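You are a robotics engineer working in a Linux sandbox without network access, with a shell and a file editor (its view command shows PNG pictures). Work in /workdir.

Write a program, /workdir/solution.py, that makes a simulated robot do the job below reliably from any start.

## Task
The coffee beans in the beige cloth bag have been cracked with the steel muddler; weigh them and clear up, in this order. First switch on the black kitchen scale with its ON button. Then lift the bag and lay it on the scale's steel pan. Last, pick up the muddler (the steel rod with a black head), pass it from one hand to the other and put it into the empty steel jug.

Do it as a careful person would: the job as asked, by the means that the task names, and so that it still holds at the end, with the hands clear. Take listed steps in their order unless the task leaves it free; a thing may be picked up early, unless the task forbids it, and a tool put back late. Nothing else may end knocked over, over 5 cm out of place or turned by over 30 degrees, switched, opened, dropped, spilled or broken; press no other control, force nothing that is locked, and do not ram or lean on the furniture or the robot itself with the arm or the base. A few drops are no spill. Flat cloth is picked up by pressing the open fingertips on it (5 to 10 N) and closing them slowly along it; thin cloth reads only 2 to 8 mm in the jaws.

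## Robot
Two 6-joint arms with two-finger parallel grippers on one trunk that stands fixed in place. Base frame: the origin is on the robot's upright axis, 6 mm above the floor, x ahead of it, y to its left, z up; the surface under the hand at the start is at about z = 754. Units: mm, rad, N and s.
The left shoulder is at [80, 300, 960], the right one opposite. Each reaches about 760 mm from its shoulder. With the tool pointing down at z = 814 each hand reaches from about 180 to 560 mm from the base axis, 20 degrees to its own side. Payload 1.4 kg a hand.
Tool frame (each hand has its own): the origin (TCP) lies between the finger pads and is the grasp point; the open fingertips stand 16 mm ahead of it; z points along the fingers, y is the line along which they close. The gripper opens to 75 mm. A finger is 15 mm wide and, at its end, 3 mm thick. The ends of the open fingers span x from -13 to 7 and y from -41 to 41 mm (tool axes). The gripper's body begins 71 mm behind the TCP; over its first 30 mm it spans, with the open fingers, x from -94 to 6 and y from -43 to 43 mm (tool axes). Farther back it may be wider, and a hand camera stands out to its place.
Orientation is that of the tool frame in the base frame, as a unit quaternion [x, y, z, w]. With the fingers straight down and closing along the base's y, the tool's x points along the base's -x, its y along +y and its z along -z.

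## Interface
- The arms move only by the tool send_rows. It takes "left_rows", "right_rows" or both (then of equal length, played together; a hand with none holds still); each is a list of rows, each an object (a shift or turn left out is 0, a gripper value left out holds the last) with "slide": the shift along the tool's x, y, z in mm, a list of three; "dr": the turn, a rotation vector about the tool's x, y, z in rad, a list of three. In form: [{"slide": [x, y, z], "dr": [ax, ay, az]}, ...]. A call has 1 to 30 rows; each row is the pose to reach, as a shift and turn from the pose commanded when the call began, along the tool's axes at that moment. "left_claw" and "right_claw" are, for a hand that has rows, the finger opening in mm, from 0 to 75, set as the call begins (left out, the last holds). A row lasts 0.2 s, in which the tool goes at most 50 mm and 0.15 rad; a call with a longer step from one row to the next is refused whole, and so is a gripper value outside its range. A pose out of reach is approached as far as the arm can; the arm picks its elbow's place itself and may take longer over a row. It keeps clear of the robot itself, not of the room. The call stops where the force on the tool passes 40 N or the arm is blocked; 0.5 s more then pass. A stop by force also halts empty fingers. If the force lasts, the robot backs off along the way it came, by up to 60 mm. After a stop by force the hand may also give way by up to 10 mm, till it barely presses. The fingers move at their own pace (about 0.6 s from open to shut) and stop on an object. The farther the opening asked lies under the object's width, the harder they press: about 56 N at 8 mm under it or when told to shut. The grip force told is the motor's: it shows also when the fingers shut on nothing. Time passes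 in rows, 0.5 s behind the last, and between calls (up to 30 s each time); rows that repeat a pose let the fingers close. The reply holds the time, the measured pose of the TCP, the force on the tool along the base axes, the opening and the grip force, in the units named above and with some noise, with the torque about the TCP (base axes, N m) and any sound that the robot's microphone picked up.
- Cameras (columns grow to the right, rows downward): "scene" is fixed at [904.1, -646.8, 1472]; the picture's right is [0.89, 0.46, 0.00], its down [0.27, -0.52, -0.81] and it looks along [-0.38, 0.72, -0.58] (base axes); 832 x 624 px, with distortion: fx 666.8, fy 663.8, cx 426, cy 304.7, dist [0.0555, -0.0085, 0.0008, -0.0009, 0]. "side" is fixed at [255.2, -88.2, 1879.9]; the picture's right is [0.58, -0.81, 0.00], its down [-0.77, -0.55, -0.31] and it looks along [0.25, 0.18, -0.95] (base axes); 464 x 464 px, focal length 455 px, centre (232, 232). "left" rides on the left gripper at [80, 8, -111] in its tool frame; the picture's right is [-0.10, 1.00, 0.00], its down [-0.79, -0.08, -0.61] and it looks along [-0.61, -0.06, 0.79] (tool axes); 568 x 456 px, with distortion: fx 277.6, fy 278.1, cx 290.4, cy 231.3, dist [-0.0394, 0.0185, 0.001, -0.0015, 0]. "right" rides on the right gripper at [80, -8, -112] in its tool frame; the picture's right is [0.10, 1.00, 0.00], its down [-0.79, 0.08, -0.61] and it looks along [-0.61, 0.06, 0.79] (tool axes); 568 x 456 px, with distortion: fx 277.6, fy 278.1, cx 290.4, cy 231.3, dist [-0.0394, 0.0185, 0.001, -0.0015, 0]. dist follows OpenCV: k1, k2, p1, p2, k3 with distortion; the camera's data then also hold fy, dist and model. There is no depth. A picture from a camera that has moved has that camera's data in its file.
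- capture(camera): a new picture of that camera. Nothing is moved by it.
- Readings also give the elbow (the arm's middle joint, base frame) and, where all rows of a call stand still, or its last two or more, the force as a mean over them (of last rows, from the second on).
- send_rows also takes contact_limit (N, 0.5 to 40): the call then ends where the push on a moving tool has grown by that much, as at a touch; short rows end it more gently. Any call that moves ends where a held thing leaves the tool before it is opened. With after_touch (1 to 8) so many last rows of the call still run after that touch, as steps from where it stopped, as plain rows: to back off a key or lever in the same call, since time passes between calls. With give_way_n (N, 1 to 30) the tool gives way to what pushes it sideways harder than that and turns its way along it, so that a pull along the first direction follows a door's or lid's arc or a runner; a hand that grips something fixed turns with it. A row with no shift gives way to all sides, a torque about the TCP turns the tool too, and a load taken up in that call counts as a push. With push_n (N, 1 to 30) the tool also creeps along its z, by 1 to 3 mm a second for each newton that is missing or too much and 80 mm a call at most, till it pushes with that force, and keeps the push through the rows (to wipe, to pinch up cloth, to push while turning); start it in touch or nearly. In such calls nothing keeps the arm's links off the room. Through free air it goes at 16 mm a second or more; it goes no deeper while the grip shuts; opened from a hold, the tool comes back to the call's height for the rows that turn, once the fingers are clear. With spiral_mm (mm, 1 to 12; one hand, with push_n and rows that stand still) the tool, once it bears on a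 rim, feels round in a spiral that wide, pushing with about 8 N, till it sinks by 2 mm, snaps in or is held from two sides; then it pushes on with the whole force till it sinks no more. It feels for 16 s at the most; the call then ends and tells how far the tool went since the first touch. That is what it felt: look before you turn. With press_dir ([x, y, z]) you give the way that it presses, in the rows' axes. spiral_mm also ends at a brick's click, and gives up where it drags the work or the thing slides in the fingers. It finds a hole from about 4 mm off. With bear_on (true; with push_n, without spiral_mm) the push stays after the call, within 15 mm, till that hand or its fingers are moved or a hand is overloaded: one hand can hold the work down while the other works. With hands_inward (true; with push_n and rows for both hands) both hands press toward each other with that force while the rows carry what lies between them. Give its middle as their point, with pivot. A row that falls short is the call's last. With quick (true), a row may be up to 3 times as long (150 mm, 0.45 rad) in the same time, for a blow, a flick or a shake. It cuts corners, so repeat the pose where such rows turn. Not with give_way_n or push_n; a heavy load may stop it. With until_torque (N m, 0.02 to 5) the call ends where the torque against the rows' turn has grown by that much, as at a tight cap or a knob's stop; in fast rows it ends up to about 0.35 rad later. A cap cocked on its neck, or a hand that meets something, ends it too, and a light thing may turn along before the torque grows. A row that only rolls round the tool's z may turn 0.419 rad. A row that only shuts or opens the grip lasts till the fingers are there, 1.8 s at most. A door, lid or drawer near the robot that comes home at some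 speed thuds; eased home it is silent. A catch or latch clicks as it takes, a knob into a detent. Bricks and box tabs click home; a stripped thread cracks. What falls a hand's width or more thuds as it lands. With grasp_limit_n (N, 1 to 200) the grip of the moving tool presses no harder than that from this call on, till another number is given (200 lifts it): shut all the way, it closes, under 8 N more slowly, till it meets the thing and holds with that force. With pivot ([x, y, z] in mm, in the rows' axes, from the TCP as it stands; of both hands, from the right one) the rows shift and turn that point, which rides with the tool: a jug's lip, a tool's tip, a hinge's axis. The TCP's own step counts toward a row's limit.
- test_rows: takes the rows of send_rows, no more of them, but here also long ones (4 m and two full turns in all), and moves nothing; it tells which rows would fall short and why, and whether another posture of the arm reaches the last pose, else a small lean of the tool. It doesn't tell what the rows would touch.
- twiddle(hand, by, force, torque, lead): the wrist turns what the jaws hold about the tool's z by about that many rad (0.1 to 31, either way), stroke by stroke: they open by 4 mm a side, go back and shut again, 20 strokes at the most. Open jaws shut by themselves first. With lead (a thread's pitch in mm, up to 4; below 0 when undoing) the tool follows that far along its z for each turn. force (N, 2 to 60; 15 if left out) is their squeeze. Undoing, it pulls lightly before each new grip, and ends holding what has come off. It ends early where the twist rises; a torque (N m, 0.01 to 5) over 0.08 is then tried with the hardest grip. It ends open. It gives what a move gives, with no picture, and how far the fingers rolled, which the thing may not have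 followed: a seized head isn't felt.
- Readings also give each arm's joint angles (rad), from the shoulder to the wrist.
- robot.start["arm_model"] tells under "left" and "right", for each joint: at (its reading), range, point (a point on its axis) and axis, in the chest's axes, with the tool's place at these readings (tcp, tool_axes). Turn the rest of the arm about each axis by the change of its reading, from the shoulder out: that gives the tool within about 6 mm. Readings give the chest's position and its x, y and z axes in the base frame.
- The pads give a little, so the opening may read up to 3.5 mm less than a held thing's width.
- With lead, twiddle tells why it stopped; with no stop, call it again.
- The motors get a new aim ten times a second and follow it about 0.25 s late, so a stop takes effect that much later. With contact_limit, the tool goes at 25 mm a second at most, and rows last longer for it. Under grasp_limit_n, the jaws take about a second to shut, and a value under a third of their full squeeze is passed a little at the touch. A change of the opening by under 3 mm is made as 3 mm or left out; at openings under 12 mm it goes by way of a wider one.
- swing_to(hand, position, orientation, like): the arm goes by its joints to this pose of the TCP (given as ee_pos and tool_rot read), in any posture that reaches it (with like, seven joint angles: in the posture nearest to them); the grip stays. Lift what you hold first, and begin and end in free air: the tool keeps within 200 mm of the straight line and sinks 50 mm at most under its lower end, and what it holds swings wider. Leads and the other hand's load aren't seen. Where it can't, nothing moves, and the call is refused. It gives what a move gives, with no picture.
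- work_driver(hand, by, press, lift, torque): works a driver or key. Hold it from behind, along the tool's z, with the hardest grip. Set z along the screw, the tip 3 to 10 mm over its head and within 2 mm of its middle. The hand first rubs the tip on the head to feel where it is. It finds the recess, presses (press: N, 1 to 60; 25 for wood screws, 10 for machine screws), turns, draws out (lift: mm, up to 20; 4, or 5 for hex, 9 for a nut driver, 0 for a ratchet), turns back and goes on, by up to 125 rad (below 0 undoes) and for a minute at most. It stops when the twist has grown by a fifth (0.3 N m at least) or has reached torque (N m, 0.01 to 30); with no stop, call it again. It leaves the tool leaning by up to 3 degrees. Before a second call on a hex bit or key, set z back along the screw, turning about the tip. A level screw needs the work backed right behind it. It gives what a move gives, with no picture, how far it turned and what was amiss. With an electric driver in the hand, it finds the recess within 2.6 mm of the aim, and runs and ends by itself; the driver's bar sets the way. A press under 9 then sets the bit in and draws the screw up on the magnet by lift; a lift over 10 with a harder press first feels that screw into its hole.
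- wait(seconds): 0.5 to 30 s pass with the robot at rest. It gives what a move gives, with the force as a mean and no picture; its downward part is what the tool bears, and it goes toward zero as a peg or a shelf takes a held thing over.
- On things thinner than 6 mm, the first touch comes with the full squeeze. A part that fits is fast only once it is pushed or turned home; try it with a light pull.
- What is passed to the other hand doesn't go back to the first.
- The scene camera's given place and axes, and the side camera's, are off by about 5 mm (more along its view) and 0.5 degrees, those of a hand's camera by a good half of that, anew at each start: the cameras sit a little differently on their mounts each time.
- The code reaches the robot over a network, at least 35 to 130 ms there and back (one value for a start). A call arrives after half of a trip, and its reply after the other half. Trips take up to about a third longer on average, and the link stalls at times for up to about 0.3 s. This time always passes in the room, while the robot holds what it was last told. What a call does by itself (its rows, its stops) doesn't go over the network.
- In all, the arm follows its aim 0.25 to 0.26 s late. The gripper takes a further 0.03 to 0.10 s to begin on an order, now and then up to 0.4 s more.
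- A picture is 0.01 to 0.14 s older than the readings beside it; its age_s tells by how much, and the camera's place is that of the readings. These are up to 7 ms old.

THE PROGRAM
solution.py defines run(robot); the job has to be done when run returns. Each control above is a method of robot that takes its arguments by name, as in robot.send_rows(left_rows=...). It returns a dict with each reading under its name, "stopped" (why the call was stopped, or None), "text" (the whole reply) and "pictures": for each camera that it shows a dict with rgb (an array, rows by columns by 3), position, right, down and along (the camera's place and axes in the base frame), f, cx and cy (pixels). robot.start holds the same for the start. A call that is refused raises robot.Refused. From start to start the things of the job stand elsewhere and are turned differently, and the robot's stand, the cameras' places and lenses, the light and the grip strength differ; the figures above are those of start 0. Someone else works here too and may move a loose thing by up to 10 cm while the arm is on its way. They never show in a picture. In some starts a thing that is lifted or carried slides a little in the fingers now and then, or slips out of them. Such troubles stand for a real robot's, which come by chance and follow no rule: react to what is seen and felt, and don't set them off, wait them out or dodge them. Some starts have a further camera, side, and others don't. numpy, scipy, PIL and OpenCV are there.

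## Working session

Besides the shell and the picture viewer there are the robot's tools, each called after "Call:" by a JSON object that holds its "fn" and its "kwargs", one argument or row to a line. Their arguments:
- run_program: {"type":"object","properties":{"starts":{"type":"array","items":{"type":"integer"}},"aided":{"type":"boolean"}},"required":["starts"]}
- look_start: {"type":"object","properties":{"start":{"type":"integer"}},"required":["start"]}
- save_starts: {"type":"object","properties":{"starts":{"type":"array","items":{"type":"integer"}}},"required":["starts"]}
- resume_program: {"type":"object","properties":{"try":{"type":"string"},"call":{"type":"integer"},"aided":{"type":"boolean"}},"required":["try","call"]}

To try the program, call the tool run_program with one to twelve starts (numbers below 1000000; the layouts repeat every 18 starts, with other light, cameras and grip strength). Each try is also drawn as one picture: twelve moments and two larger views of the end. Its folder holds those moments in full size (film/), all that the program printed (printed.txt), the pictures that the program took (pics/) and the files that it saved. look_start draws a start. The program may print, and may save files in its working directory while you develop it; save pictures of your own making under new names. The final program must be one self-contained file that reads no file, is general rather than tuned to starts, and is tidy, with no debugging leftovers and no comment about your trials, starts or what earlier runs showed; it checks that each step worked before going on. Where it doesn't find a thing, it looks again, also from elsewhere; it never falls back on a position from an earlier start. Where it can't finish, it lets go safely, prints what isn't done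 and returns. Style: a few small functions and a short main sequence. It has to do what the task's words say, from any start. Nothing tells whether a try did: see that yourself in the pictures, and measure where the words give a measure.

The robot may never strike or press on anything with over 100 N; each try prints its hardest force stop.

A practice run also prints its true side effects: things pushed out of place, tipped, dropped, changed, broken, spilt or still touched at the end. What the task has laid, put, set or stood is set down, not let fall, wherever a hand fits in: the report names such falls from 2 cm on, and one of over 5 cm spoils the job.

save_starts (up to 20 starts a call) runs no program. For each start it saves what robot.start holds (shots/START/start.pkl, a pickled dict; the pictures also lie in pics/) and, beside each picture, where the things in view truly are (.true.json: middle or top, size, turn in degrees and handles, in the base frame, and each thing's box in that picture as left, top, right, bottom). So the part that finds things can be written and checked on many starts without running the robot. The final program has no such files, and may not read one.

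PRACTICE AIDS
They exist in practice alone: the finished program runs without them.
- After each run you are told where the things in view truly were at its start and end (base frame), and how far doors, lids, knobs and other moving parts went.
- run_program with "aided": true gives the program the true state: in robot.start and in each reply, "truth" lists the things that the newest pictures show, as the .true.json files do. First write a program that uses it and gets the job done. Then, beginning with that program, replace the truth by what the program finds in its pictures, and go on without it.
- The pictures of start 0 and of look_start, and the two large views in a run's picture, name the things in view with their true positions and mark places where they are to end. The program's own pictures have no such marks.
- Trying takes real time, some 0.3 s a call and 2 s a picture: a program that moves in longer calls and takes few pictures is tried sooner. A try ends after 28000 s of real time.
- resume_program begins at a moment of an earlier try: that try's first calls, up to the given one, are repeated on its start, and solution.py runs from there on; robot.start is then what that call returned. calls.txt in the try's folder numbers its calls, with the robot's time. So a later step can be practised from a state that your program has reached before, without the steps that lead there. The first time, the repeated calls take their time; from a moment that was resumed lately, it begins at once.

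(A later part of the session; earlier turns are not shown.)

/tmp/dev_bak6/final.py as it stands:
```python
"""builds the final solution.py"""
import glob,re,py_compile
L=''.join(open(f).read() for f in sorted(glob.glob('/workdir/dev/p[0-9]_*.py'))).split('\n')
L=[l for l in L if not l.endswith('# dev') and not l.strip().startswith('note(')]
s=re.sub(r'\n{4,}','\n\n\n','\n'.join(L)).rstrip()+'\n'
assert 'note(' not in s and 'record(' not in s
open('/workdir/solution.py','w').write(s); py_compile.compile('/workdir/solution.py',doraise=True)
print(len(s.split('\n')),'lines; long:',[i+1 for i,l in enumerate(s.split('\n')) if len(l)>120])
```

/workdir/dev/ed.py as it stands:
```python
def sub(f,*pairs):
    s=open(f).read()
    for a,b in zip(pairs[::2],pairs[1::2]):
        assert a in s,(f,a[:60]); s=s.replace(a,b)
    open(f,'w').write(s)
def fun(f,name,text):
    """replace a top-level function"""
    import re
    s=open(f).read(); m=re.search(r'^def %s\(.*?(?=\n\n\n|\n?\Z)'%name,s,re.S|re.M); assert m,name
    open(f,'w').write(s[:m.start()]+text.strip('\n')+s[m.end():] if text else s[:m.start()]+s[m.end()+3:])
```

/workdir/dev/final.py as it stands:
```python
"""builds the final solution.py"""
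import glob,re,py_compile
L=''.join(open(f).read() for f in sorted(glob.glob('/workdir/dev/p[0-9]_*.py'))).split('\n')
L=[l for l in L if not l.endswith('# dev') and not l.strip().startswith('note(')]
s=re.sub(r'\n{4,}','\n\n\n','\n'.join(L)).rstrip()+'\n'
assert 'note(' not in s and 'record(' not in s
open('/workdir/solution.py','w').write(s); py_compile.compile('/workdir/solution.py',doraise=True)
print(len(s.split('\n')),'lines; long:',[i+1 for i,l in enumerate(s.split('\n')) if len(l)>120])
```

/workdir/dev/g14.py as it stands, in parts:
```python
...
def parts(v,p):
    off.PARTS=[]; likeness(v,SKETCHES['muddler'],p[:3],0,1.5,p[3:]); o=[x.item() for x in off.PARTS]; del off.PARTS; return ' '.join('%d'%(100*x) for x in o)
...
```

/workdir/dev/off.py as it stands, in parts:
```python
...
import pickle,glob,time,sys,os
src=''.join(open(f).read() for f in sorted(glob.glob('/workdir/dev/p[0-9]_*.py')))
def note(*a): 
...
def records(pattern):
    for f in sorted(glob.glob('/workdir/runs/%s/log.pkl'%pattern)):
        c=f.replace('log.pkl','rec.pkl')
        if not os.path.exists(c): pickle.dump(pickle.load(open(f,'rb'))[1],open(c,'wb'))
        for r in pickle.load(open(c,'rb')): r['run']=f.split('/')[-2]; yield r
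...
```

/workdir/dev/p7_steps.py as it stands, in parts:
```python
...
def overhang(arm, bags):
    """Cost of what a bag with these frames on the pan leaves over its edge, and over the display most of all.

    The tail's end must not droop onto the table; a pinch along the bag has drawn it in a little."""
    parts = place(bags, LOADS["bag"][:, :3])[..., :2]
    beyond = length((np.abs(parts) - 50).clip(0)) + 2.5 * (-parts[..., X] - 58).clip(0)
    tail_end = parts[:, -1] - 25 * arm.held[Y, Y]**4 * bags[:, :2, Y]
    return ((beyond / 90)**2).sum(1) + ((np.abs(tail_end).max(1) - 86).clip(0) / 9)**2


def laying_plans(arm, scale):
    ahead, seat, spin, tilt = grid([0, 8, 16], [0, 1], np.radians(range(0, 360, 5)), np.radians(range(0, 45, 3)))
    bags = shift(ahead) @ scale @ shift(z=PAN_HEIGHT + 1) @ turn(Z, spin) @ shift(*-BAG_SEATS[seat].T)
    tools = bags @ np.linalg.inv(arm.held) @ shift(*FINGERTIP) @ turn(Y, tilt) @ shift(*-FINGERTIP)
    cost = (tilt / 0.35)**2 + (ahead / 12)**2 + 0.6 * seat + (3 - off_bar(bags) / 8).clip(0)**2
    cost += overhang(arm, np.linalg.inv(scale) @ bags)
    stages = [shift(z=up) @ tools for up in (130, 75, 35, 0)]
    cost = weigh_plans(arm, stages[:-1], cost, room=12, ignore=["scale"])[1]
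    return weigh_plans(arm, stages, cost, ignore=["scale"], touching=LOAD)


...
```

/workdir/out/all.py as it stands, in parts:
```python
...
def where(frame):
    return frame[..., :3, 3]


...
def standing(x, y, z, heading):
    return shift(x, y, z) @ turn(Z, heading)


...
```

```bash
cd /workdir/dev && python3 - <<'E'
import sys; sys.path.insert(0,'/workdir/dev')
from ed import *
sub('p7_steps.py','(ahead / 12)**2 + 0.6 * seat','((ahead + 9 * seat) / 12)**2',
'''    tail_end = parts[:, -1] - 25 * arm.held[Y, Y]**4 * bags[:, :2, Y]
    return ((beyond / 90)**2).sum(1) + ((np.abs(tail_end).max(1) - 86).clip(0) / 9)**2''',
'''    end_x, end_y = (parts[:, -1] - 25 * arm.held[Y, Y]**4 * bags[:, :2, Y]).T
    return ((beyond / 90)**2).sum(1) + ((np.maximum(end_x, np.abs(end_y)) - 86).clip(0) / 9)**2''')
E
cat > m6.py <<'E'
from off import *
last={}
for r in records(sys.argv[1]):
    if r['name']=='scale' and 'bag' not in r['found'] and 'jug' in r['found'] and any(h is not None for h in r['held'].values()):
        n=next(n for n,h in r['held'].items() if h is not None); B=np.linalg.inv(standing(*r['found']['scale']))@r['tools'][n]@r['held'][n]
        last[r['run']]='plan spin %d tilt %d pouch %s'%(np.degrees(np.arctan2(B[1,0],B[0,0])),np.degrees(np.arccos(B[2,2])),where(B)[:2].round())
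    if r['tag']=='measure' and r['name']=='bag' and r['run'] in last:
        B=np.linalg.inv(standing(*r['found']['scale']))@standing(*r['pose'])
        print(r['run'],'L',int(r['run'][9:])%18,last.pop(r['run']),'-> spin %d pouch %s'%(np.degrees(np.arctan2(B[1,0],B[0,0])),where(B)[:2].round()))
E
export OMP_NUM_THREADS=1; python3 m6.py '034_*'; python3 mock.py 0 18 | grep -o "^ *[0-9]* \|spin [-0-9]* tilt [0-9]* ahead [0-9]* seat . hy [-0-9.]*\|Done\|Not done" | paste - - - - | cut -f1,2,4 | grep "^ [2369]\|^1[156]"
```

```text
034_start180 L 0 plan spin -15 tilt 6 pouch [ -7. -42.] -> spin -11 pouch [ -3. -52.]
034_start182 L 2 plan spin 17 tilt 24 pouch [ 21. -39.] -> spin 12 pouch [ 34. -33.]
034_start183 L 3 plan spin -5 tilt 0 pouch [  2. -42.] -> spin -11 pouch [ 10. -43.]
034_start186 L 6 plan spin -55 tilt 8 pouch [-33. -28.] -> spin -55 pouch [-40. -32.]
034_start188 L 8 plan spin -25 tilt 14 pouch [-11. -45.] -> spin -26 pouch [-13. -65.]
034_start188 L 8 plan spin -34 tilt 12 pouch [-22. -36.] -> spin -36 pouch [-31. -38.]
034_start191 L 11 plan spin -55 tilt 6 pouch [-34. -30.] -> spin -52 pouch [-39. -20.]
034_start193 L 13 plan spin -15 tilt 3 pouch [ -7. -43.] -> spin -7 pouch [ -6. -51.]
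034_start195 L 15 plan spin -35 tilt 5 pouch [-21. -40.] -> spin -28 pouch [-10. -32.]
 2 	spin 35 tilt 18 ahead 0 seat 1 hy 0.78	Done
 3 	spin -5 tilt 9 ahead 0 seat 1 hy 0.99	Done
 6 	spin -15 tilt 15 ahead 0 seat 0 hy 0.73	Done
 9 	spin 90 tilt 9 ahead 0 seat 1 hy 0.77	Done
11 	spin -15 tilt 21 ahead 0 seat 0 hy 0.77	Done
15 	spin -55 tilt 9 ahead 0 seat 1 hy 0.74	Done
16 	spin -25 tilt 18 ahead 0 seat 0 hy 0.8	Done
```

```bash
cd /workdir/dev && python3 final.py && cp ../solution.py ../out/final_v4.py
```

```text
1307 lines; long: []
```

Call:
{"fn": "run_program", "kwargs": {
  "starts": [281,285,286,290,291,294,297,299,303,304,312,321]
}}

```text
start 281: the program ran to its end; ended at 346 s after 198 calls; force stops 0; side effects: none; picture: runs/037_start281/film.png
truly, at the start (base frame, mm): power button middle [274.0, -147.0, 771.0], slid to -0.0 (shut 0.0, open 1.0); cloth bag middle [770.0, -285.0, 785.0]; scale pan top [327.0, -253.0, 778.0], turned -129.0 degrees; steel muddler middle [249.0, -499.0, 767.0], turned -129.0 degrees; steel milk jug middle [554.0, 35.0, 809.0], turned 12.0 degrees; kitchen scale middle [304.0, -234.0, 766.0], turned -129.0 degrees; tare button middle [213.0, -222.0, 771.0], slid to -0.0 (shut 0.0, open 1.0); clear plastic cup middle [570.0, -542.0, 804.0], turned -109.0 degrees; round wooden board middle [752.0, -338.0, 767.0], turned -129.0 degrees; drawstring middle [756.0, -186.0, 762.0]; filter plate middle [572.0, -663.0, 876.0], turned -129.0 degrees; coffee drip filter middle [572.0, -663.0, 920.0], turned -129.0 degrees; measuring jug middle [562.0, -647.0, 813.0], turned 121.0 degrees; filter lid middle [572.0, -663.0, 976.0], turned -129.0 degrees
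truly, at the end (base frame, mm): power button middle [274.0, -147.0, 771.0], slid to -0.0 (shut 0.0, open 1.0); cloth bag middle [307.0, -268.0, 795.0]; scale pan top [327.0, -253.0, 778.0], turned -129.0 degrees; steel muddler middle [517.0, 40.0, 864.0], turned -116.0 degrees; steel milk jug middle [554.0, 35.0, 809.0], turned 12.0 degrees; tare button middle [213.0, -222.0, 771.0], slid to -0.0 (shut 0.0, open 1.0); kitchen scale middle [304.0, -234.0, 766.0], turned -129.0 degrees; drawstring middle [398.0, -208.0, 776.0]; clear plastic cup middle [570.0, -542.0, 804.0], turned -109.0 degrees; filter lid middle [572.0, -663.0, 976.0], turned -129.0 degrees; grey plastic tub middle [157.0, -775.0, 815.0], turned -129.0 degrees; coffee drip filter middle [572.0, -663.0, 920.0], turned -129.0 degrees; filter plate middle [572.0, -663.0, 876.0], turned -129.0 degrees; blue-handled spoon middle [287.0, -815.0, 842.0], turned 51.0 degrees
truly, parts that move: power button slides from 0 (shut) to 1 (open) mm: -0 at the start, -0 to 1.2 on the way, -0 at the end; tare button slides from 0 (shut) to 1 (open) mm: -0 at the start, -0 to -0 on the way, -0 at the end; wire clasp turns from 0 (shut) to 100 (open) degrees: -0 at the start, -0 to -0 on the way, -0 at the end; swing stopper turns from 0 (shut) to 110 (open) degrees: 0 at the start, 0 to 0 on the way, 0 at the end; frother button slides from 0 (shut) to 1 (open) mm: -0 at the start, -0 to -0 on the way, -0 at the end
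Done.

start 285: the program ran to its end; ended at 336 s after 208 calls; force stops 0; side effects: none; picture: runs/037_start285/film.png
truly, at the start (base frame, mm): power button middle [340.0, -122.0, 775.0], slid to -0.0 (shut 0.0, open 1.0); cloth bag middle [829.0, -285.0, 789.0]; scale pan top [388.0, -230.0, 782.0], turned -132.0 degrees; steel muddler middle [297.0, -471.0, 771.0], turned -132.0 degrees; steel milk jug middle [541.0, 16.0, 813.0], turned -172.0 degrees; kitchen scale middle [366.0, -210.0, 770.0], turned -132.0 degrees; tare button middle [276.0, -193.0, 775.0], slid to -0.0 (shut 0.0, open 1.0); clear plastic cup middle [615.0, -531.0, 807.0], turned -112.0 degrees; filter plate middle [611.0, -652.0, 880.0], turned -132.0 degrees; coffee drip filter middle [611.0, -652.0, 923.0], turned -132.0 degrees; measuring jug middle [602.0, -635.0, 817.0], turned 118.0 degrees; filter lid middle [611.0, -652.0, 980.0], turned -132.0 degrees; round wooden board middle [808.0, -337.0, 771.0], turned -132.0 degrees
truly, at the end (base frame, mm): power button middle [340.0, -122.0, 775.0], slid to -0.0 (shut 0.0, open 1.0); cloth bag middle [378.0, -245.0, 798.0]; scale pan top [388.0, -230.0, 782.0], turned -132.0 degrees; steel muddler middle [539.0, 27.0, 867.0], turned -97.0 degrees; steel milk jug middle [541.0, 17.0, 813.0], turned -172.0 degrees; tare button middle [276.0, -193.0, 775.0], slid to -0.0 (shut 0.0, open 1.0); kitchen scale middle [366.0, -210.0, 770.0], turned -132.0 degrees; drawstring middle [459.0, -186.0, 774.0]; grey plastic tub middle [191.0, -742.0, 819.0], turned -132.0 degrees; blue-handled spoon middle [319.0, -789.0, 846.0], turned 48.0 degrees; long steel spoon middle [279.0, -803.0, 826.0], turned -132.0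 degrees; clear plastic cup middle [615.0, -531.0, 807.0], turned -112.0 degrees; filter lid middle [611.0, -652.0, 980.0], turned -132.0 degrees
truly, parts that move: power button slides from 0 (shut) to 1 (open) mm: -0 at the start, -0 to 1.2 on the way, -0 at the end; tare button slides from 0 (shut) to 1 (open) mm: -0 at the start, -0 to -0 on the way, -0 at the end; wire clasp turns from 0 (shut) to 100 (open) degrees: -0 at the start, -0 to -0 on the way, -0 at the end; swing stopper turns from 0 (shut) to 110 (open) degrees: 0 at the start, 0 to 0 on the way, 0 at the end
Done.

start 286: the program ran to its end; ended at 337 s after 195 calls; force stops 0; side effects: none; picture: runs/037_start286/film.png
truly, at the start (base frame, mm): power button middle [274.0, -199.0, 783.0], slid to -0.0 (shut 0.0, open 1.0); cloth bag middle [750.0, -396.0, 797.0]; scale pan top [314.0, -310.0, 790.0], turned -136.0 degrees; steel muddler middle [207.0, -545.0, 779.0], turned -136.0 degrees; steel milk jug middle [606.0, -56.0, 821.0], turned -169.0 degrees; kitchen scale middle [293.0, -288.0, 778.0], turned -136.0 degrees; tare button middle [205.0, -265.0, 783.0], slid to -0.0 (shut 0.0, open 1.0); clear plastic cup middle [520.0, -627.0, 816.0], turned -116.0 degrees; drawstring middle [748.0, -296.0, 774.0]; round wooden board middle [725.0, -446.0, 779.0], turned -136.0 degrees
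truly, at the end (base frame, mm): power button middle [274.0, -199.0, 783.0], slid to -0.0 (shut 0.0, open 1.0); cloth bag middle [296.0, -319.0, 807.0]; scale pan top [314.0, -310.0, 790.0], turned -136.0 degrees; steel muddler middle [607.0, -41.0, 875.0], turned -117.0 degrees; steel milk jug middle [606.0, -56.0, 821.0], turned -169.0 degrees; kitchen scale middle [293.0, -288.0, 778.0], turned -136.0 degrees; drawstring middle [382.0, -262.0, 781.0]; clear plastic cup middle [520.0, -627.0, 816.0], turned -116.0 degrees; filter lid middle [507.0, -747.0, 988.0], turned -136.0 degrees; coffee drip filter middle [507.0, -747.0, 932.0], turned -136.0 degrees
truly, parts that move: power button slides from 0 (shut) to 1 (open) mm: -0 at the start, -0 to 1.2 on the way, -0 at the end; tare button slides from 0 (shut) to 1 (open) mm: -0 at the start, -0 to -0 on the way, -0 at the end; wire clasp turns from 0 (shut) to 100 (open) degrees: -0 at the start, -0 to -0 on the way, -0 at the end; swing stopper turns from 0 (shut) to 110 (open) degrees: 0 at the start, 0 to 0 on the way, 0 at the end; frother button slides from 0 (shut) to 1 (open) mm: -0 at the start, -0 to -0 on the way, -0 at the end
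Done.

start 290: the program ran to its end; ended at 438 s after 248 calls; force stops 0; side effects: none; picture: runs/037_start290/film.png
truly, at the start (base frame, mm): power button middle [227.0, -178.0, 770.0], slid to -0.0 (shut 0.0, open 1.0); cloth bag middle [695.0, -394.0, 784.0]; scale pan top [263.0, -291.0, 777.0], turned -138.0 degrees; steel muddler middle [147.0, -521.0, 766.0], turned -138.0 degrees; steel milk jug middle [474.0, -133.0, 808.0], turned 8.0 degrees; kitchen scale middle [243.0, -268.0, 765.0], turned -138.0 degrees; drawstring middle [697.0, -294.0, 761.0]; clear plastic cup middle [456.0, -615.0, 803.0], turned -118.0 degrees; round wooden board middle [669.0, -443.0, 766.0], turned -138.0 degrees; filter plate middle [439.0, -735.0, 875.0], turned -138.0 degrees; coffee drip filter middle [439.0, -735.0, 919.0], turned -138.0 degrees; measuring jug middle [431.0, -717.0, 812.0], turned 112.0 degrees; filter lid middle [439.0, -735.0, 975.0], turned -138.0 degrees
truly, at the end (base frame, mm): cloth bag middle [261.0, -292.0, 793.0]; scale pan top [263.0, -291.0, 777.0], turned -138.0 degrees; steel muddler middle [445.0, -118.0, 862.0], turned -123.0 degrees; steel milk jug middle [474.0, -133.0, 808.0], turned 8.0 degrees; kitchen scale middle [243.0, -268.0, 765.0], turned -138.0 degrees; drawstring middle [228.0, -225.0, 784.0]; clear plastic cup middle [456.0, -615.0, 803.0], turned -118.0 degrees; filter lid middle [439.0, -735.0, 975.0], turned -138.0 degrees; coffee drip filter middle [439.0, -735.0, 919.0], turned -138.0 degrees; filter plate middle [439.0, -735.0, 875.0], turned -138.0 degrees; measuring jug middle [431.0, -717.0, 812.0], turned 112.0 degrees
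truly, parts that move: power button slides from 0 (shut) to 1 (open) mm: -0 at the start, -0 to 1.2 on the way, -0 at the end; tare button slides from 0 (shut) to 1 (open) mm: -0 at the start, -0 to -0 on the way, -0 at the end; swing stopper turns from 0 (shut) to 110 (open) degrees: 0 at the start, 0 to 0 on the way, 0 at the end; wire clasp turns from 0 (shut) to 100 (open) degrees: -0 at the start, -0 to -0 on the way, -0 at the end; frother button slides from 0 (shut) to 1 (open) mm: -0 at the start, -0 to -0 on the way, -0 at the end
weigh_bag: the bag lies off the middle of the pan
Done.

start 291: the program ran to its end; ended at 319 s after 180 calls; force stops 0; side effects: none; picture: runs/037_start291/film.png
truly, at the start (base frame, mm): power button middle [281.0, 32.0, 777.0], slid to -0.0 (shut 0.0, open 1.0); cloth bag middle [741.0, 264.0, 791.0]; scale pan top [391.0, -10.0, 785.0], turned -87.0 degrees; steel muddler middle [499.0, -245.0, 773.0], turned -87.0 degrees; steel milk jug middle [393.0, 161.0, 816.0], turned 139.0 degrees; tare button middle [286.0, -64.0, 777.0], slid to -0.0 (shut 0.0, open 1.0); drawstring middle [663.0, 328.0, 768.0]; kitchen scale middle [361.0, -12.0, 773.0], turned -87.0 degrees; grey plastic tub middle [617.0, -511.0, 821.0], turned -87.0 degrees; long steel spoon middle [722.0, -491.0, 829.0], turned -87.0 degrees; blue-handled spoon middle [740.0, -453.0, 848.0], turned 93.0 degrees; dish rack middle [662.0, -573.0, 833.0], turned -87.0 degrees; round wooden board middle [762.0, 213.0, 773.0], turned -87.0 degrees; milk frother middle [685.0, 573.0, 783.0], turned -64.0 degrees; steel drain tray middle [664.0, -587.0, 769.0], turned -87.0 degrees; green plastic spoon middle [769.0, -448.0,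 837.0], turned 93.0 degrees
truly, at the end (base frame, mm): power button middle [281.0, 32.0, 777.0], slid to -0.0 (shut 0.0, open 1.0); cloth bag middle [394.0, -18.0, 803.0]; scale pan top [391.0, -10.0, 785.0], turned -87.0 degrees; steel muddler middle [388.0, 157.0, 870.0], turned -105.0 degrees; steel milk jug middle [393.0, 162.0, 816.0], turned 140.0 degrees; tall glass middle [292.0, -757.0, 836.0], turned -87.0 degrees; tare button middle [286.0, -64.0, 777.0], slid to -0.0 (shut 0.0, open 1.0); grey plastic tub middle [617.0, -511.0, 821.0], turned -87.0 degrees; drawstring middle [335.0, 18.0, 792.0]
truly, parts that move: power button slides from 0 (shut) to 1 (open) mm: -0 at the start, -0 to 1.2 on the way, -0 at the end; tare button slides from 0 (shut) to 1 (open) mm: -0 at the start, -0 to -0 on the way, -0 at the end; frother button slides from 0 (shut) to 1 (open) mm: -0 at the start, -0 to -0 on the way, -0 at the end; wire clasp turns from 0 (shut) to 100 (open) degrees: -0 at the start, -0 to -0 on the way, -0 at the end; swing stopper turns from 0 (shut) to 110 (open) degrees: 0 at the start, 0 to 0 on the way, 0 at the end
Done.

start 294: the program ran to its end; ended at 341 s after 202 calls; force stops 0; side effects: none; picture: runs/037_start294/film.png
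truly, at the start (base frame, mm): power button middle [279.0, -149.0, 782.0], slid to -0.0 (shut 0.0, open 1.0); cloth bag middle [734.0, -390.0, 796.0]; scale pan top [308.0, -263.0, 789.0], turned -142.0 degrees; steel muddler middle [180.0, -487.0, 778.0], turned -142.0 degrees; steel milk jug middle [426.0, -89.0, 820.0], turned 98.0 degrees; kitchen scale middle [290.0, -239.0, 777.0], turned -142.0 degrees; tare button middle [204.0, -208.0, 782.0], slid to -0.0 (shut 0.0, open 1.0); clear plastic cup middle [484.0, -598.0, 815.0], turned -122.0 degrees; drawstring middle [742.0, -290.0, 773.0]; round wooden board middle [705.0, -437.0, 778.0], turned -142.0 degrees; measuring jug middle [453.0, -698.0, 824.0], turned 108.0 degrees; filter plate middle [459.0, -717.0, 887.0], turned -142.0 degrees; coffee drip filter middle [459.0, -717.0, 931.0], turned -142.0 degrees; filter lid middle [459.0, -717.0, 987.0], turned -142.0 degrees
truly, at the end (base frame, mm): power button middle [279.0, -149.0, 782.0], slid to -0.0 (shut 0.0, open 1.0); cloth bag middle [299.0, -263.0, 804.0]; scale pan top [308.0, -263.0, 789.0], turned -142.0 degrees; steel muddler middle [413.0, -94.0, 874.0], turned -131.0 degrees; steel milk jug middle [426.0, -89.0, 820.0], turned 98.0 degrees; kitchen scale middle [290.0, -239.0, 777.0], turned -142.0 degrees; tare button middle [204.0, -208.0, 782.0], slid to -0.0 (shut 0.0, open 1.0); drawstring middle [340.0, -173.0, 787.0]; clear plastic cup middle [484.0, -598.0, 815.0], turned -122.0 degrees; filter lid middle [459.0, -717.0, 987.0], turned -142.0 degrees; coffee drip filter middle [459.0, -717.0, 931.0], turned -142.0 degrees; filter plate middle [459.0, -717.0, 887.0], turned -142.0 degrees; measuring jug middle [453.0,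 -698.0, 824.0], turned 108.0 degrees; blue-handled spoon middle [148.0, -804.0, 853.0], turned 38.0 degrees; grey plastic tub middle [31.0, -736.0, 826.0], turned -142.0 degrees
truly, parts that move: power button slides from 0 (shut) to 1 (open) mm: -0 at the start, -0 to 1.2 on the way, -0 at the end; tare button slides from 0 (shut) to 1 (open) mm: -0 at the start, -0 to -0 on the way, -0 at the end; swing stopper turns from 0 (shut) to 110 (open) degrees: 0 at the start, 0 to 0 on the way, 0 at the end; wire clasp turns from 0 (shut) to 100 (open) degrees: -0 at the start, -0 to -0 on the way, -0 at the end; frother button slides from 0 (shut) to 1 (open) mm: -0 at the start, -0 to -0 on the way, -0 at the end
Done.

start 297: the program ran to its end; ended at 502 s after 293 calls; force stops 0; side effects: none; picture: runs/037_start297/film.png
truly, at the start (base frame, mm): power button middle [273.0, -173.0, 773.0], slid to -0.0 (shut 0.0, open 1.0); cloth bag middle [742.0, -386.0, 787.0]; scale pan top [309.0, -286.0, 781.0], turned -138.0 degrees; steel muddler middle [194.0, -517.0, 769.0], turned -138.0 degrees; steel milk jug middle [431.0, -194.0, 812.0], turned -55.0 degrees; kitchen scale middle [289.0, -263.0, 769.0], turned -138.0 degrees; tare button middle [202.0, -237.0, 773.0], slid to -0.0 (shut 0.0, open 1.0); clear plastic cup middle [505.0, -609.0, 806.0], turned -118.0 degrees; drawstring middle [744.0, -286.0, 764.0]; round wooden board middle [716.0, -435.0, 769.0], turned -138.0 degrees; filter plate middle [488.0, -729.0, 879.0], turned -138.0 degrees; coffee drip filter middle [488.0, -729.0, 922.0], turned -138.0 degrees; measuring jug middle [480.0, -711.0, 815.0], turned 112.0 degrees; filter lid middle [488.0, -729.0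, 978.0], turned -138.0 degrees
truly, at the end (base frame, mm): power button middle [273.0, -173.0, 773.0], slid to -0.0 (shut 0.0, open 1.0); cloth bag middle [337.0, -293.0, 798.0]; scale pan top [310.0, -286.0, 781.0], turned -138.0 degrees; steel muddler middle [405.0, -157.0, 863.0], turned -130.0 degrees; steel milk jug middle [430.0, -194.0, 812.0], turned -55.0 degrees; drawstring middle [272.0, -317.0, 788.0]; kitchen scale middle [289.0, -263.0, 769.0], turned -138.0 degrees; tare button middle [202.0, -237.0, 773.0], slid to -0.0 (shut 0.0, open 1.0); clear plastic cup middle [505.0, -609.0, 806.0], turned -118.0 degrees; filter lid middle [488.0, -729.0, 978.0], turned -138.0 degrees; coffee drip filter middle [488.0, -729.0, 922.0], turned -138.0 degrees; filter plate middle [488.0, -729.0, 879.0], turned -138.0 degrees; measuring jug middle [480.0, -711.0, 815.0], turned 112.0 degrees
truly, parts that move: power button slides from 0 (shut) to 1 (open) mm: -0 at the start, -0 to 1.2 on the way, -0 at the end; tare button slides from 0 (shut) to 1 (open) mm: -0 at the start, -0 to -0 on the way, -0 at the end; wire clasp turns from 0 (shut) to 100 (open) degrees: -0 at the start, -0 to -0 on the way, -0 at the end; swing stopper turns from 0 (shut) to 110 (open) degrees: 0 at the start, 0 to 0 on the way, 0 at the end; frother button slides from 0 (shut) to 1 (open) mm: -0 at the start, -0 to -0 on the way, -0 at the end
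weigh_bag: the bag lies off the middle of the pan
weigh_bag: the bag lies off the middle of the pan
Done.

start 299: the program ran to its end; ended at 357 s after 193 calls; force stops 0; side effects: none; picture: runs/037_start299/film.png
truly, at the start (base frame, mm): power button middle [274.0, -147.0, 771.0], slid to -0.0 (shut 0.0, open 1.0); cloth bag middle [770.0, -285.0, 785.0]; scale pan top [327.0, -253.0, 778.0], turned -129.0 degrees; steel muddler middle [249.0, -499.0, 767.0], turned -129.0 degrees; steel milk jug middle [554.0, 35.0, 809.0], turned 12.0 degrees; kitchen scale middle [304.0, -234.0, 766.0], turned -129.0 degrees; tare button middle [213.0, -222.0, 771.0], slid to -0.0 (shut 0.0, open 1.0); clear plastic cup middle [570.0, -542.0, 804.0], turned -109.0 degrees; round wooden board middle [752.0, -338.0, 767.0], turned -129.0 degrees; drawstring middle [756.0, -186.0, 762.0]; filter plate middle [572.0, -663.0, 876.0], turned -129.0 degrees; coffee drip filter middle [572.0, -663.0, 920.0], turned -129.0 degrees; measuring jug middle [562.0, -647.0, 813.0], turned 121.0 degrees; filter lid middle [572.0, -663.0, 976.0], turned -129.0 degrees
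truly, at the end (base frame, mm): power button middle [274.0, -147.0, 771.0], slid to -0.0 (shut 0.0, open 1.0); cloth bag middle [309.0, -270.0, 795.0]; scale pan top [327.0, -253.0, 778.0], turned -129.0 degrees; steel muddler middle [519.0, 42.0, 863.0], turned -126.0 degrees; steel milk jug middle [554.0, 35.0, 809.0], turned 12.0 degrees; tare button middle [213.0, -222.0, 771.0], slid to -0.0 (shut 0.0, open 1.0); kitchen scale middle [304.0, -234.0, 766.0], turned -129.0 degrees; drawstring middle [397.0, -234.0, 786.0]; clear plastic cup middle [570.0, -542.0, 804.0], turned -109.0 degrees; filter lid middle [572.0, -663.0, 976.0], turned -129.0 degrees; grey plastic tub middle [157.0, -775.0, 815.0], turned -129.0 degrees; coffee drip filter middle [572.0, -663.0, 920.0], turned -129.0 degrees; filter plate middle [572.0, -663.0, 876.0], turned -129.0 degrees; blue-handled spoon middle [287.0, -815.0, 842.0], turned 51.0 degrees
truly, parts that move: power button slides from 0 (shut) to 1 (open) mm: -0 at the start, -0 to 1.2 on the way, -0 at the end; tare button slides from 0 (shut) to 1 (open) mm: -0 at the start, -0 to -0 on the way, -0 at the end; wire clasp turns from 0 (shut) to 100 (open) degrees: -0 at the start, -0 to -0 on the way, -0 at the end; swing stopper turns from 0 (shut) to 110 (open) degrees: 0 at the start, 0 to 0 on the way, 0 at the end; frother button slides from 0 (shut) to 1 (open) mm: -0 at the start, -0 to -0 on the way, -0 at the end
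put_away: the muddler has turned in the fingers
Done.

start 303: the program ran to its end; ended at 485 s after 313 calls; force stops 0; side effects: none; picture: runs/037_start303/film.png
truly, at the start (base frame, mm): power button middle [340.0, -122.0, 775.0], slid to -0.0 (shut 0.0, open 1.0); cloth bag middle [829.0, -285.0, 789.0]; scale pan top [388.0, -230.0, 782.0], turned -132.0 degrees; steel muddler middle [297.0, -471.0, 771.0], turned -132.0 degrees; steel milk jug middle [541.0, 16.0, 813.0], turned -172.0 degrees; kitchen scale middle [366.0, -210.0, 770.0], turned -132.0 degrees; tare button middle [276.0, -193.0, 775.0], slid to -0.0 (shut 0.0, open 1.0); clear plastic cup middle [615.0, -531.0, 807.0], turned -112.0 degrees; filter plate middle [611.0, -652.0, 880.0], turned -132.0 degrees; coffee drip filter middle [611.0, -652.0, 923.0], turned -132.0 degrees; measuring jug middle [602.0, -635.0, 817.0], turned 118.0 degrees; filter lid middle [611.0, -652.0, 980.0], turned -132.0 degrees; round wooden board middle [808.0, -337.0, 771.0], turned -132.0 degrees
truly, at the end (base frame, mm): power button middle [340.0, -122.0, 775.0], slid to -0.0 (shut 0.0, open 1.0); cloth bag middle [362.0, -239.0, 796.0]; scale pan top [388.0, -230.0, 782.0], turned -132.0 degrees; steel muddler middle [540.0, 26.0, 866.0], turned -116.0 degrees; steel milk jug middle [541.0, 16.0, 813.0], turned -172.0 degrees; drawstring middle [288.0, -333.0, 767.0]; tare button middle [276.0, -193.0, 775.0], slid to -0.0 (shut 0.0, open 1.0); kitchen scale middle [366.0, -210.0, 770.0], turned -132.0 degrees; grey plastic tub middle [191.0, -742.0, 819.0], turned -132.0 degrees; blue-handled spoon middle [319.0, -789.0, 846.0], turned 48.0 degrees; long steel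 spoon middle [279.0, -803.0, 826.0], turned -132.0 degrees; clear plastic cup middle [615.0, -531.0, 807.0], turned -112.0 degrees; filter lid middle [611.0, -652.0, 980.0], turned -132.0 degrees
truly, parts that move: power button slides from 0 (shut) to 1 (open) mm: -0 at the start, -0 to 1.2 on the way, -0 at the end; tare button slides from 0 (shut) to 1 (open) mm: -0 at the start, -0 to -0 on the way, -0 at the end; wire clasp turns from 0 (shut) to 100 (open) degrees: -0 at the start, -0 to -0 on the way, -0 at the end; swing stopper turns from 0 (shut) to 110 (open) degrees: 0 at the start, 0 to 0 on the way, 0 at the end; frother button slides from 0 (shut) to 1 (open) mm: -0 at the start, -0 to -0 on the way, -0 at the end
weigh_bag: the bag lies off the middle of the pan
weigh_bag: the bag seems to have been moved
weigh_bag: the bag lies off the middle of the pan
weigh_bag: the bag slipped out of the right hand
weigh_bag: the bag lies off the middle of the pan
Done.

start 304: the program ran to its end; ended at 350 s after 188 calls; force stops 0; side effects: none; picture: runs/037_start304/film.png
truly, at the start (base frame, mm): power button middle [274.0, -199.0, 783.0], slid to -0.0 (shut 0.0, open 1.0); cloth bag middle [750.0, -396.0, 797.0]; scale pan top [314.0, -310.0, 790.0], turned -136.0 degrees; steel muddler middle [207.0, -545.0, 779.0], turned -136.0 degrees; steel milk jug middle [606.0, -56.0, 821.0], turned -169.0 degrees; kitchen scale middle [293.0, -288.0, 778.0], turned -136.0 degrees; tare button middle [205.0, -265.0, 783.0], slid to -0.0 (shut 0.0, open 1.0); clear plastic cup middle [520.0, -627.0, 816.0], turned -116.0 degrees; drawstring middle [748.0, -296.0, 774.0]; round wooden board middle [725.0, -446.0, 779.0],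 turned -136.0 degrees
truly, at the end (base frame, mm): power button middle [274.0, -199.0, 783.0], slid to -0.0 (shut 0.0, open 1.0); cloth bag middle [292.0, -323.0, 807.0]; scale pan top [314.0, -310.0, 790.0], turned -136.0 degrees; steel muddler middle [606.0, -45.0, 872.0], turned -111.0 degrees; steel milk jug middle [606.0, -56.0, 821.0], turned -169.0 degrees; kitchen scale middle [293.0, -288.0, 778.0], turned -136.0 degrees; tare button middle [205.0, -265.0, 783.0], slid to -0.0 (shut 0.0, open 1.0); drawstring middle [395.0, -273.0, 785.0]; clear plastic cup middle [520.0, -627.0, 816.0], turned -116.0 degrees; filter lid middle [507.0, -747.0, 988.0], turned -136.0 degrees; coffee drip filter middle [507.0, -747.0, 932.0], turned -136.0 degrees
truly, parts that move: power button slides from 0 (shut) to 1 (open) mm: -0 at the start, -0 to 1.2 on the way, -0 at the end; tare button slides from 0 (shut) to 1 (open) mm: -0 at the start, -0 to -0 on the way, -0 at the end; wire clasp turns from 0 (shut) to 100 (open) degrees: -0 at the start, -0 to -0 on the way, -0 at the end; swing stopper turns from 0 (shut) to 110 (open) degrees: 0 at the start, 0 to 0 on the way, 0 at the end; frother button slides from 0 (shut) to 1 (open) mm: -0 at the start, -0 to -0 on the way, -0 at the end
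Done.

start 312: the program ran to its end; ended at 348 s after 196 calls; force stops 0; side effects: none; picture: runs/037_start312/film.png
truly, at the start (base frame, mm): power button middle [279.0, -149.0, 782.0], slid to -0.0 (shut 0.0, open 1.0); cloth bag middle [734.0, -390.0, 796.0]; scale pan top [308.0, -263.0, 789.0], turned -142.0 degrees; steel muddler middle [180.0, -487.0, 778.0], turned -142.0 degrees; steel milk jug middle [426.0, -89.0, 820.0], turned 98.0 degrees; kitchen scale middle [290.0, -239.0, 777.0], turned -142.0 degrees; tare button middle [204.0, -208.0, 782.0], slid to -0.0 (shut 0.0, open 1.0); clear plastic cup middle [484.0, -598.0, 815.0], turned -122.0 degrees; drawstring middle [742.0, -290.0, 773.0]; round wooden board middle [705.0, -437.0, 778.0], turned -142.0 degrees; measuring jug middle [453.0, -698.0, 824.0], turned 108.0 degrees; filter plate middle [459.0, -717.0, 887.0], turned -142.0 degrees; coffee drip filter middle [459.0, -717.0, 931.0], turned -142.0 degrees; filter lid middle [459.0, -717.0, 987.0], turned -142.0 degrees
truly, at the end (base frame, mm): power button middle [279.0, -149.0, 782.0], slid to -0.0 (shut 0.0, open 1.0); cloth bag middle [300.0, -259.0, 800.0]; scale pan top [308.0, -263.0, 789.0], turned -142.0 degrees; steel muddler middle [414.0, -93.0, 874.0], turned -132.0 degrees; steel milk jug middle [426.0, -89.0, 820.0], turned 98.0 degrees; kitchen scale middle [290.0, -239.0, 777.0], turned -142.0 degrees; tare button middle [204.0, -208.0, 782.0], slid to -0.0 (shut 0.0, open 1.0); drawstring middle [347.0, -177.0, 777.0]; clear plastic cup middle [484.0, -598.0, 815.0], turned -122.0 degrees; filter lid middle [459.0, -717.0, 987.0], turned -142.0 degrees; coffee drip filter middle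 [459.0, -717.0, 931.0], turned -142.0 degrees; filter plate middle [459.0, -717.0, 887.0], turned -142.0 degrees; measuring jug middle [453.0, -698.0, 824.0], turned 108.0 degrees; blue-handled spoon middle [148.0, -804.0, 853.0], turned 38.0 degrees; grey plastic tub middle [31.0, -736.0, 826.0], turned -142.0 degrees
truly, parts that move: power button slides from 0 (shut) to 1 (open) mm: -0 at the start, -0 to 1.2 on the way, -0 at the end; tare button slides from 0 (shut) to 1 (open) mm: -0 at the start, -0 to -0 on the way, -0 at the end; wire clasp turns from 0 (shut) to 100 (open) degrees: -0 at the start, -0 to -0 on the way, -0 at the end; swing stopper turns from 0 (shut) to 110 (open) degrees: 0 at the start, 0 to 0 on the way, 0 at the end; whisk turns from 0 (shut) to 360 (open) degrees: 0.1 at the start, 0.1 to 0.1 on the way, 0.1 at the end
Done.

start 321: the program ran to its end; ended at 309 s after 186 calls; force stops 0; side effects: none; picture: runs/037_start321/film.png
truly, at the start (base frame, mm): power button middle [340.0, -122.0, 775.0], slid to -0.0 (shut 0.0, open 1.0); cloth bag middle [829.0, -285.0, 789.0]; scale pan top [388.0, -230.0, 782.0], turned -132.0 degrees; steel muddler middle [297.0, -471.0, 771.0], turned -132.0 degrees; steel milk jug middle [541.0, 16.0, 813.0], turned -172.0 degrees; kitchen scale middle [366.0, -210.0, 770.0], turned -132.0 degrees; tare button middle [276.0, -193.0, 775.0], slid to -0.0 (shut 0.0, open 1.0); clear plastic cup middle [615.0, -531.0, 807.0], turned -112.0 degrees; filter plate middle [611.0, -652.0, 880.0], turned -132.0 degrees; coffee drip filter middle [611.0, -652.0, 923.0], turned -132.0 degrees; measuring jug middle [602.0, -635.0, 817.0], turned 118.0 degrees; filter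 lid middle [611.0, -652.0, 980.0], turned -132.0 degrees; round wooden board middle [808.0, -337.0, 771.0], turned -132.0 degrees
truly, at the end (base frame, mm): power button middle [340.0, -122.0, 775.0], slid to -0.0 (shut 0.0, open 1.0); cloth bag middle [383.0, -233.0, 797.0]; scale pan top [388.0, -230.0, 782.0], turned -132.0 degrees; steel muddler middle [543.0, 32.0, 867.0], turned -99.0 degrees; steel milk jug middle [541.0, 16.0, 813.0], turned -172.0 degrees; tare button middle [276.0, -193.0, 775.0], slid to -0.0 (shut 0.0, open 1.0); kitchen scale middle [366.0, -210.0, 770.0], turned -132.0 degrees; drawstring middle [439.0, -158.0, 771.0]; grey plastic tub middle [191.0, -742.0, 819.0], turned -132.0 degrees; blue-handled spoon middle [319.0, -789.0, 846.0], turned 48.0 degrees; long steel spoon middle [279.0, -803.0, 826.0], turned -132.0 degrees; clear plastic cup middle [615.0, -531.0, 807.0], turned -112.0 degrees; filter lid middle [611.0, -652.0, 980.0], turned -132.0 degrees
truly, parts that move: power button slides from 0 (shut) to 1 (open) mm: -0 at the start, -0 to 1.2 on the way, -0 at the end; tare button slides from 0 (shut) to 1 (open) mm: -0 at the start, -0 to -0 on the way, -0 at the end; wire clasp turns from 0 (shut) to 100 (open) degrees: -0 at the start, -0 to -0 on the way, -0 at the end; swing stopper turns from 0 (shut) to 110 (open) degrees: 0 at the start, 0 to 0 on the way, 0 at the end
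Done.
```

```bash
cd /workdir/dev && OMP_NUM_THREADS=1 python3 m5.py '037_*'
```

```text
(no output)
```

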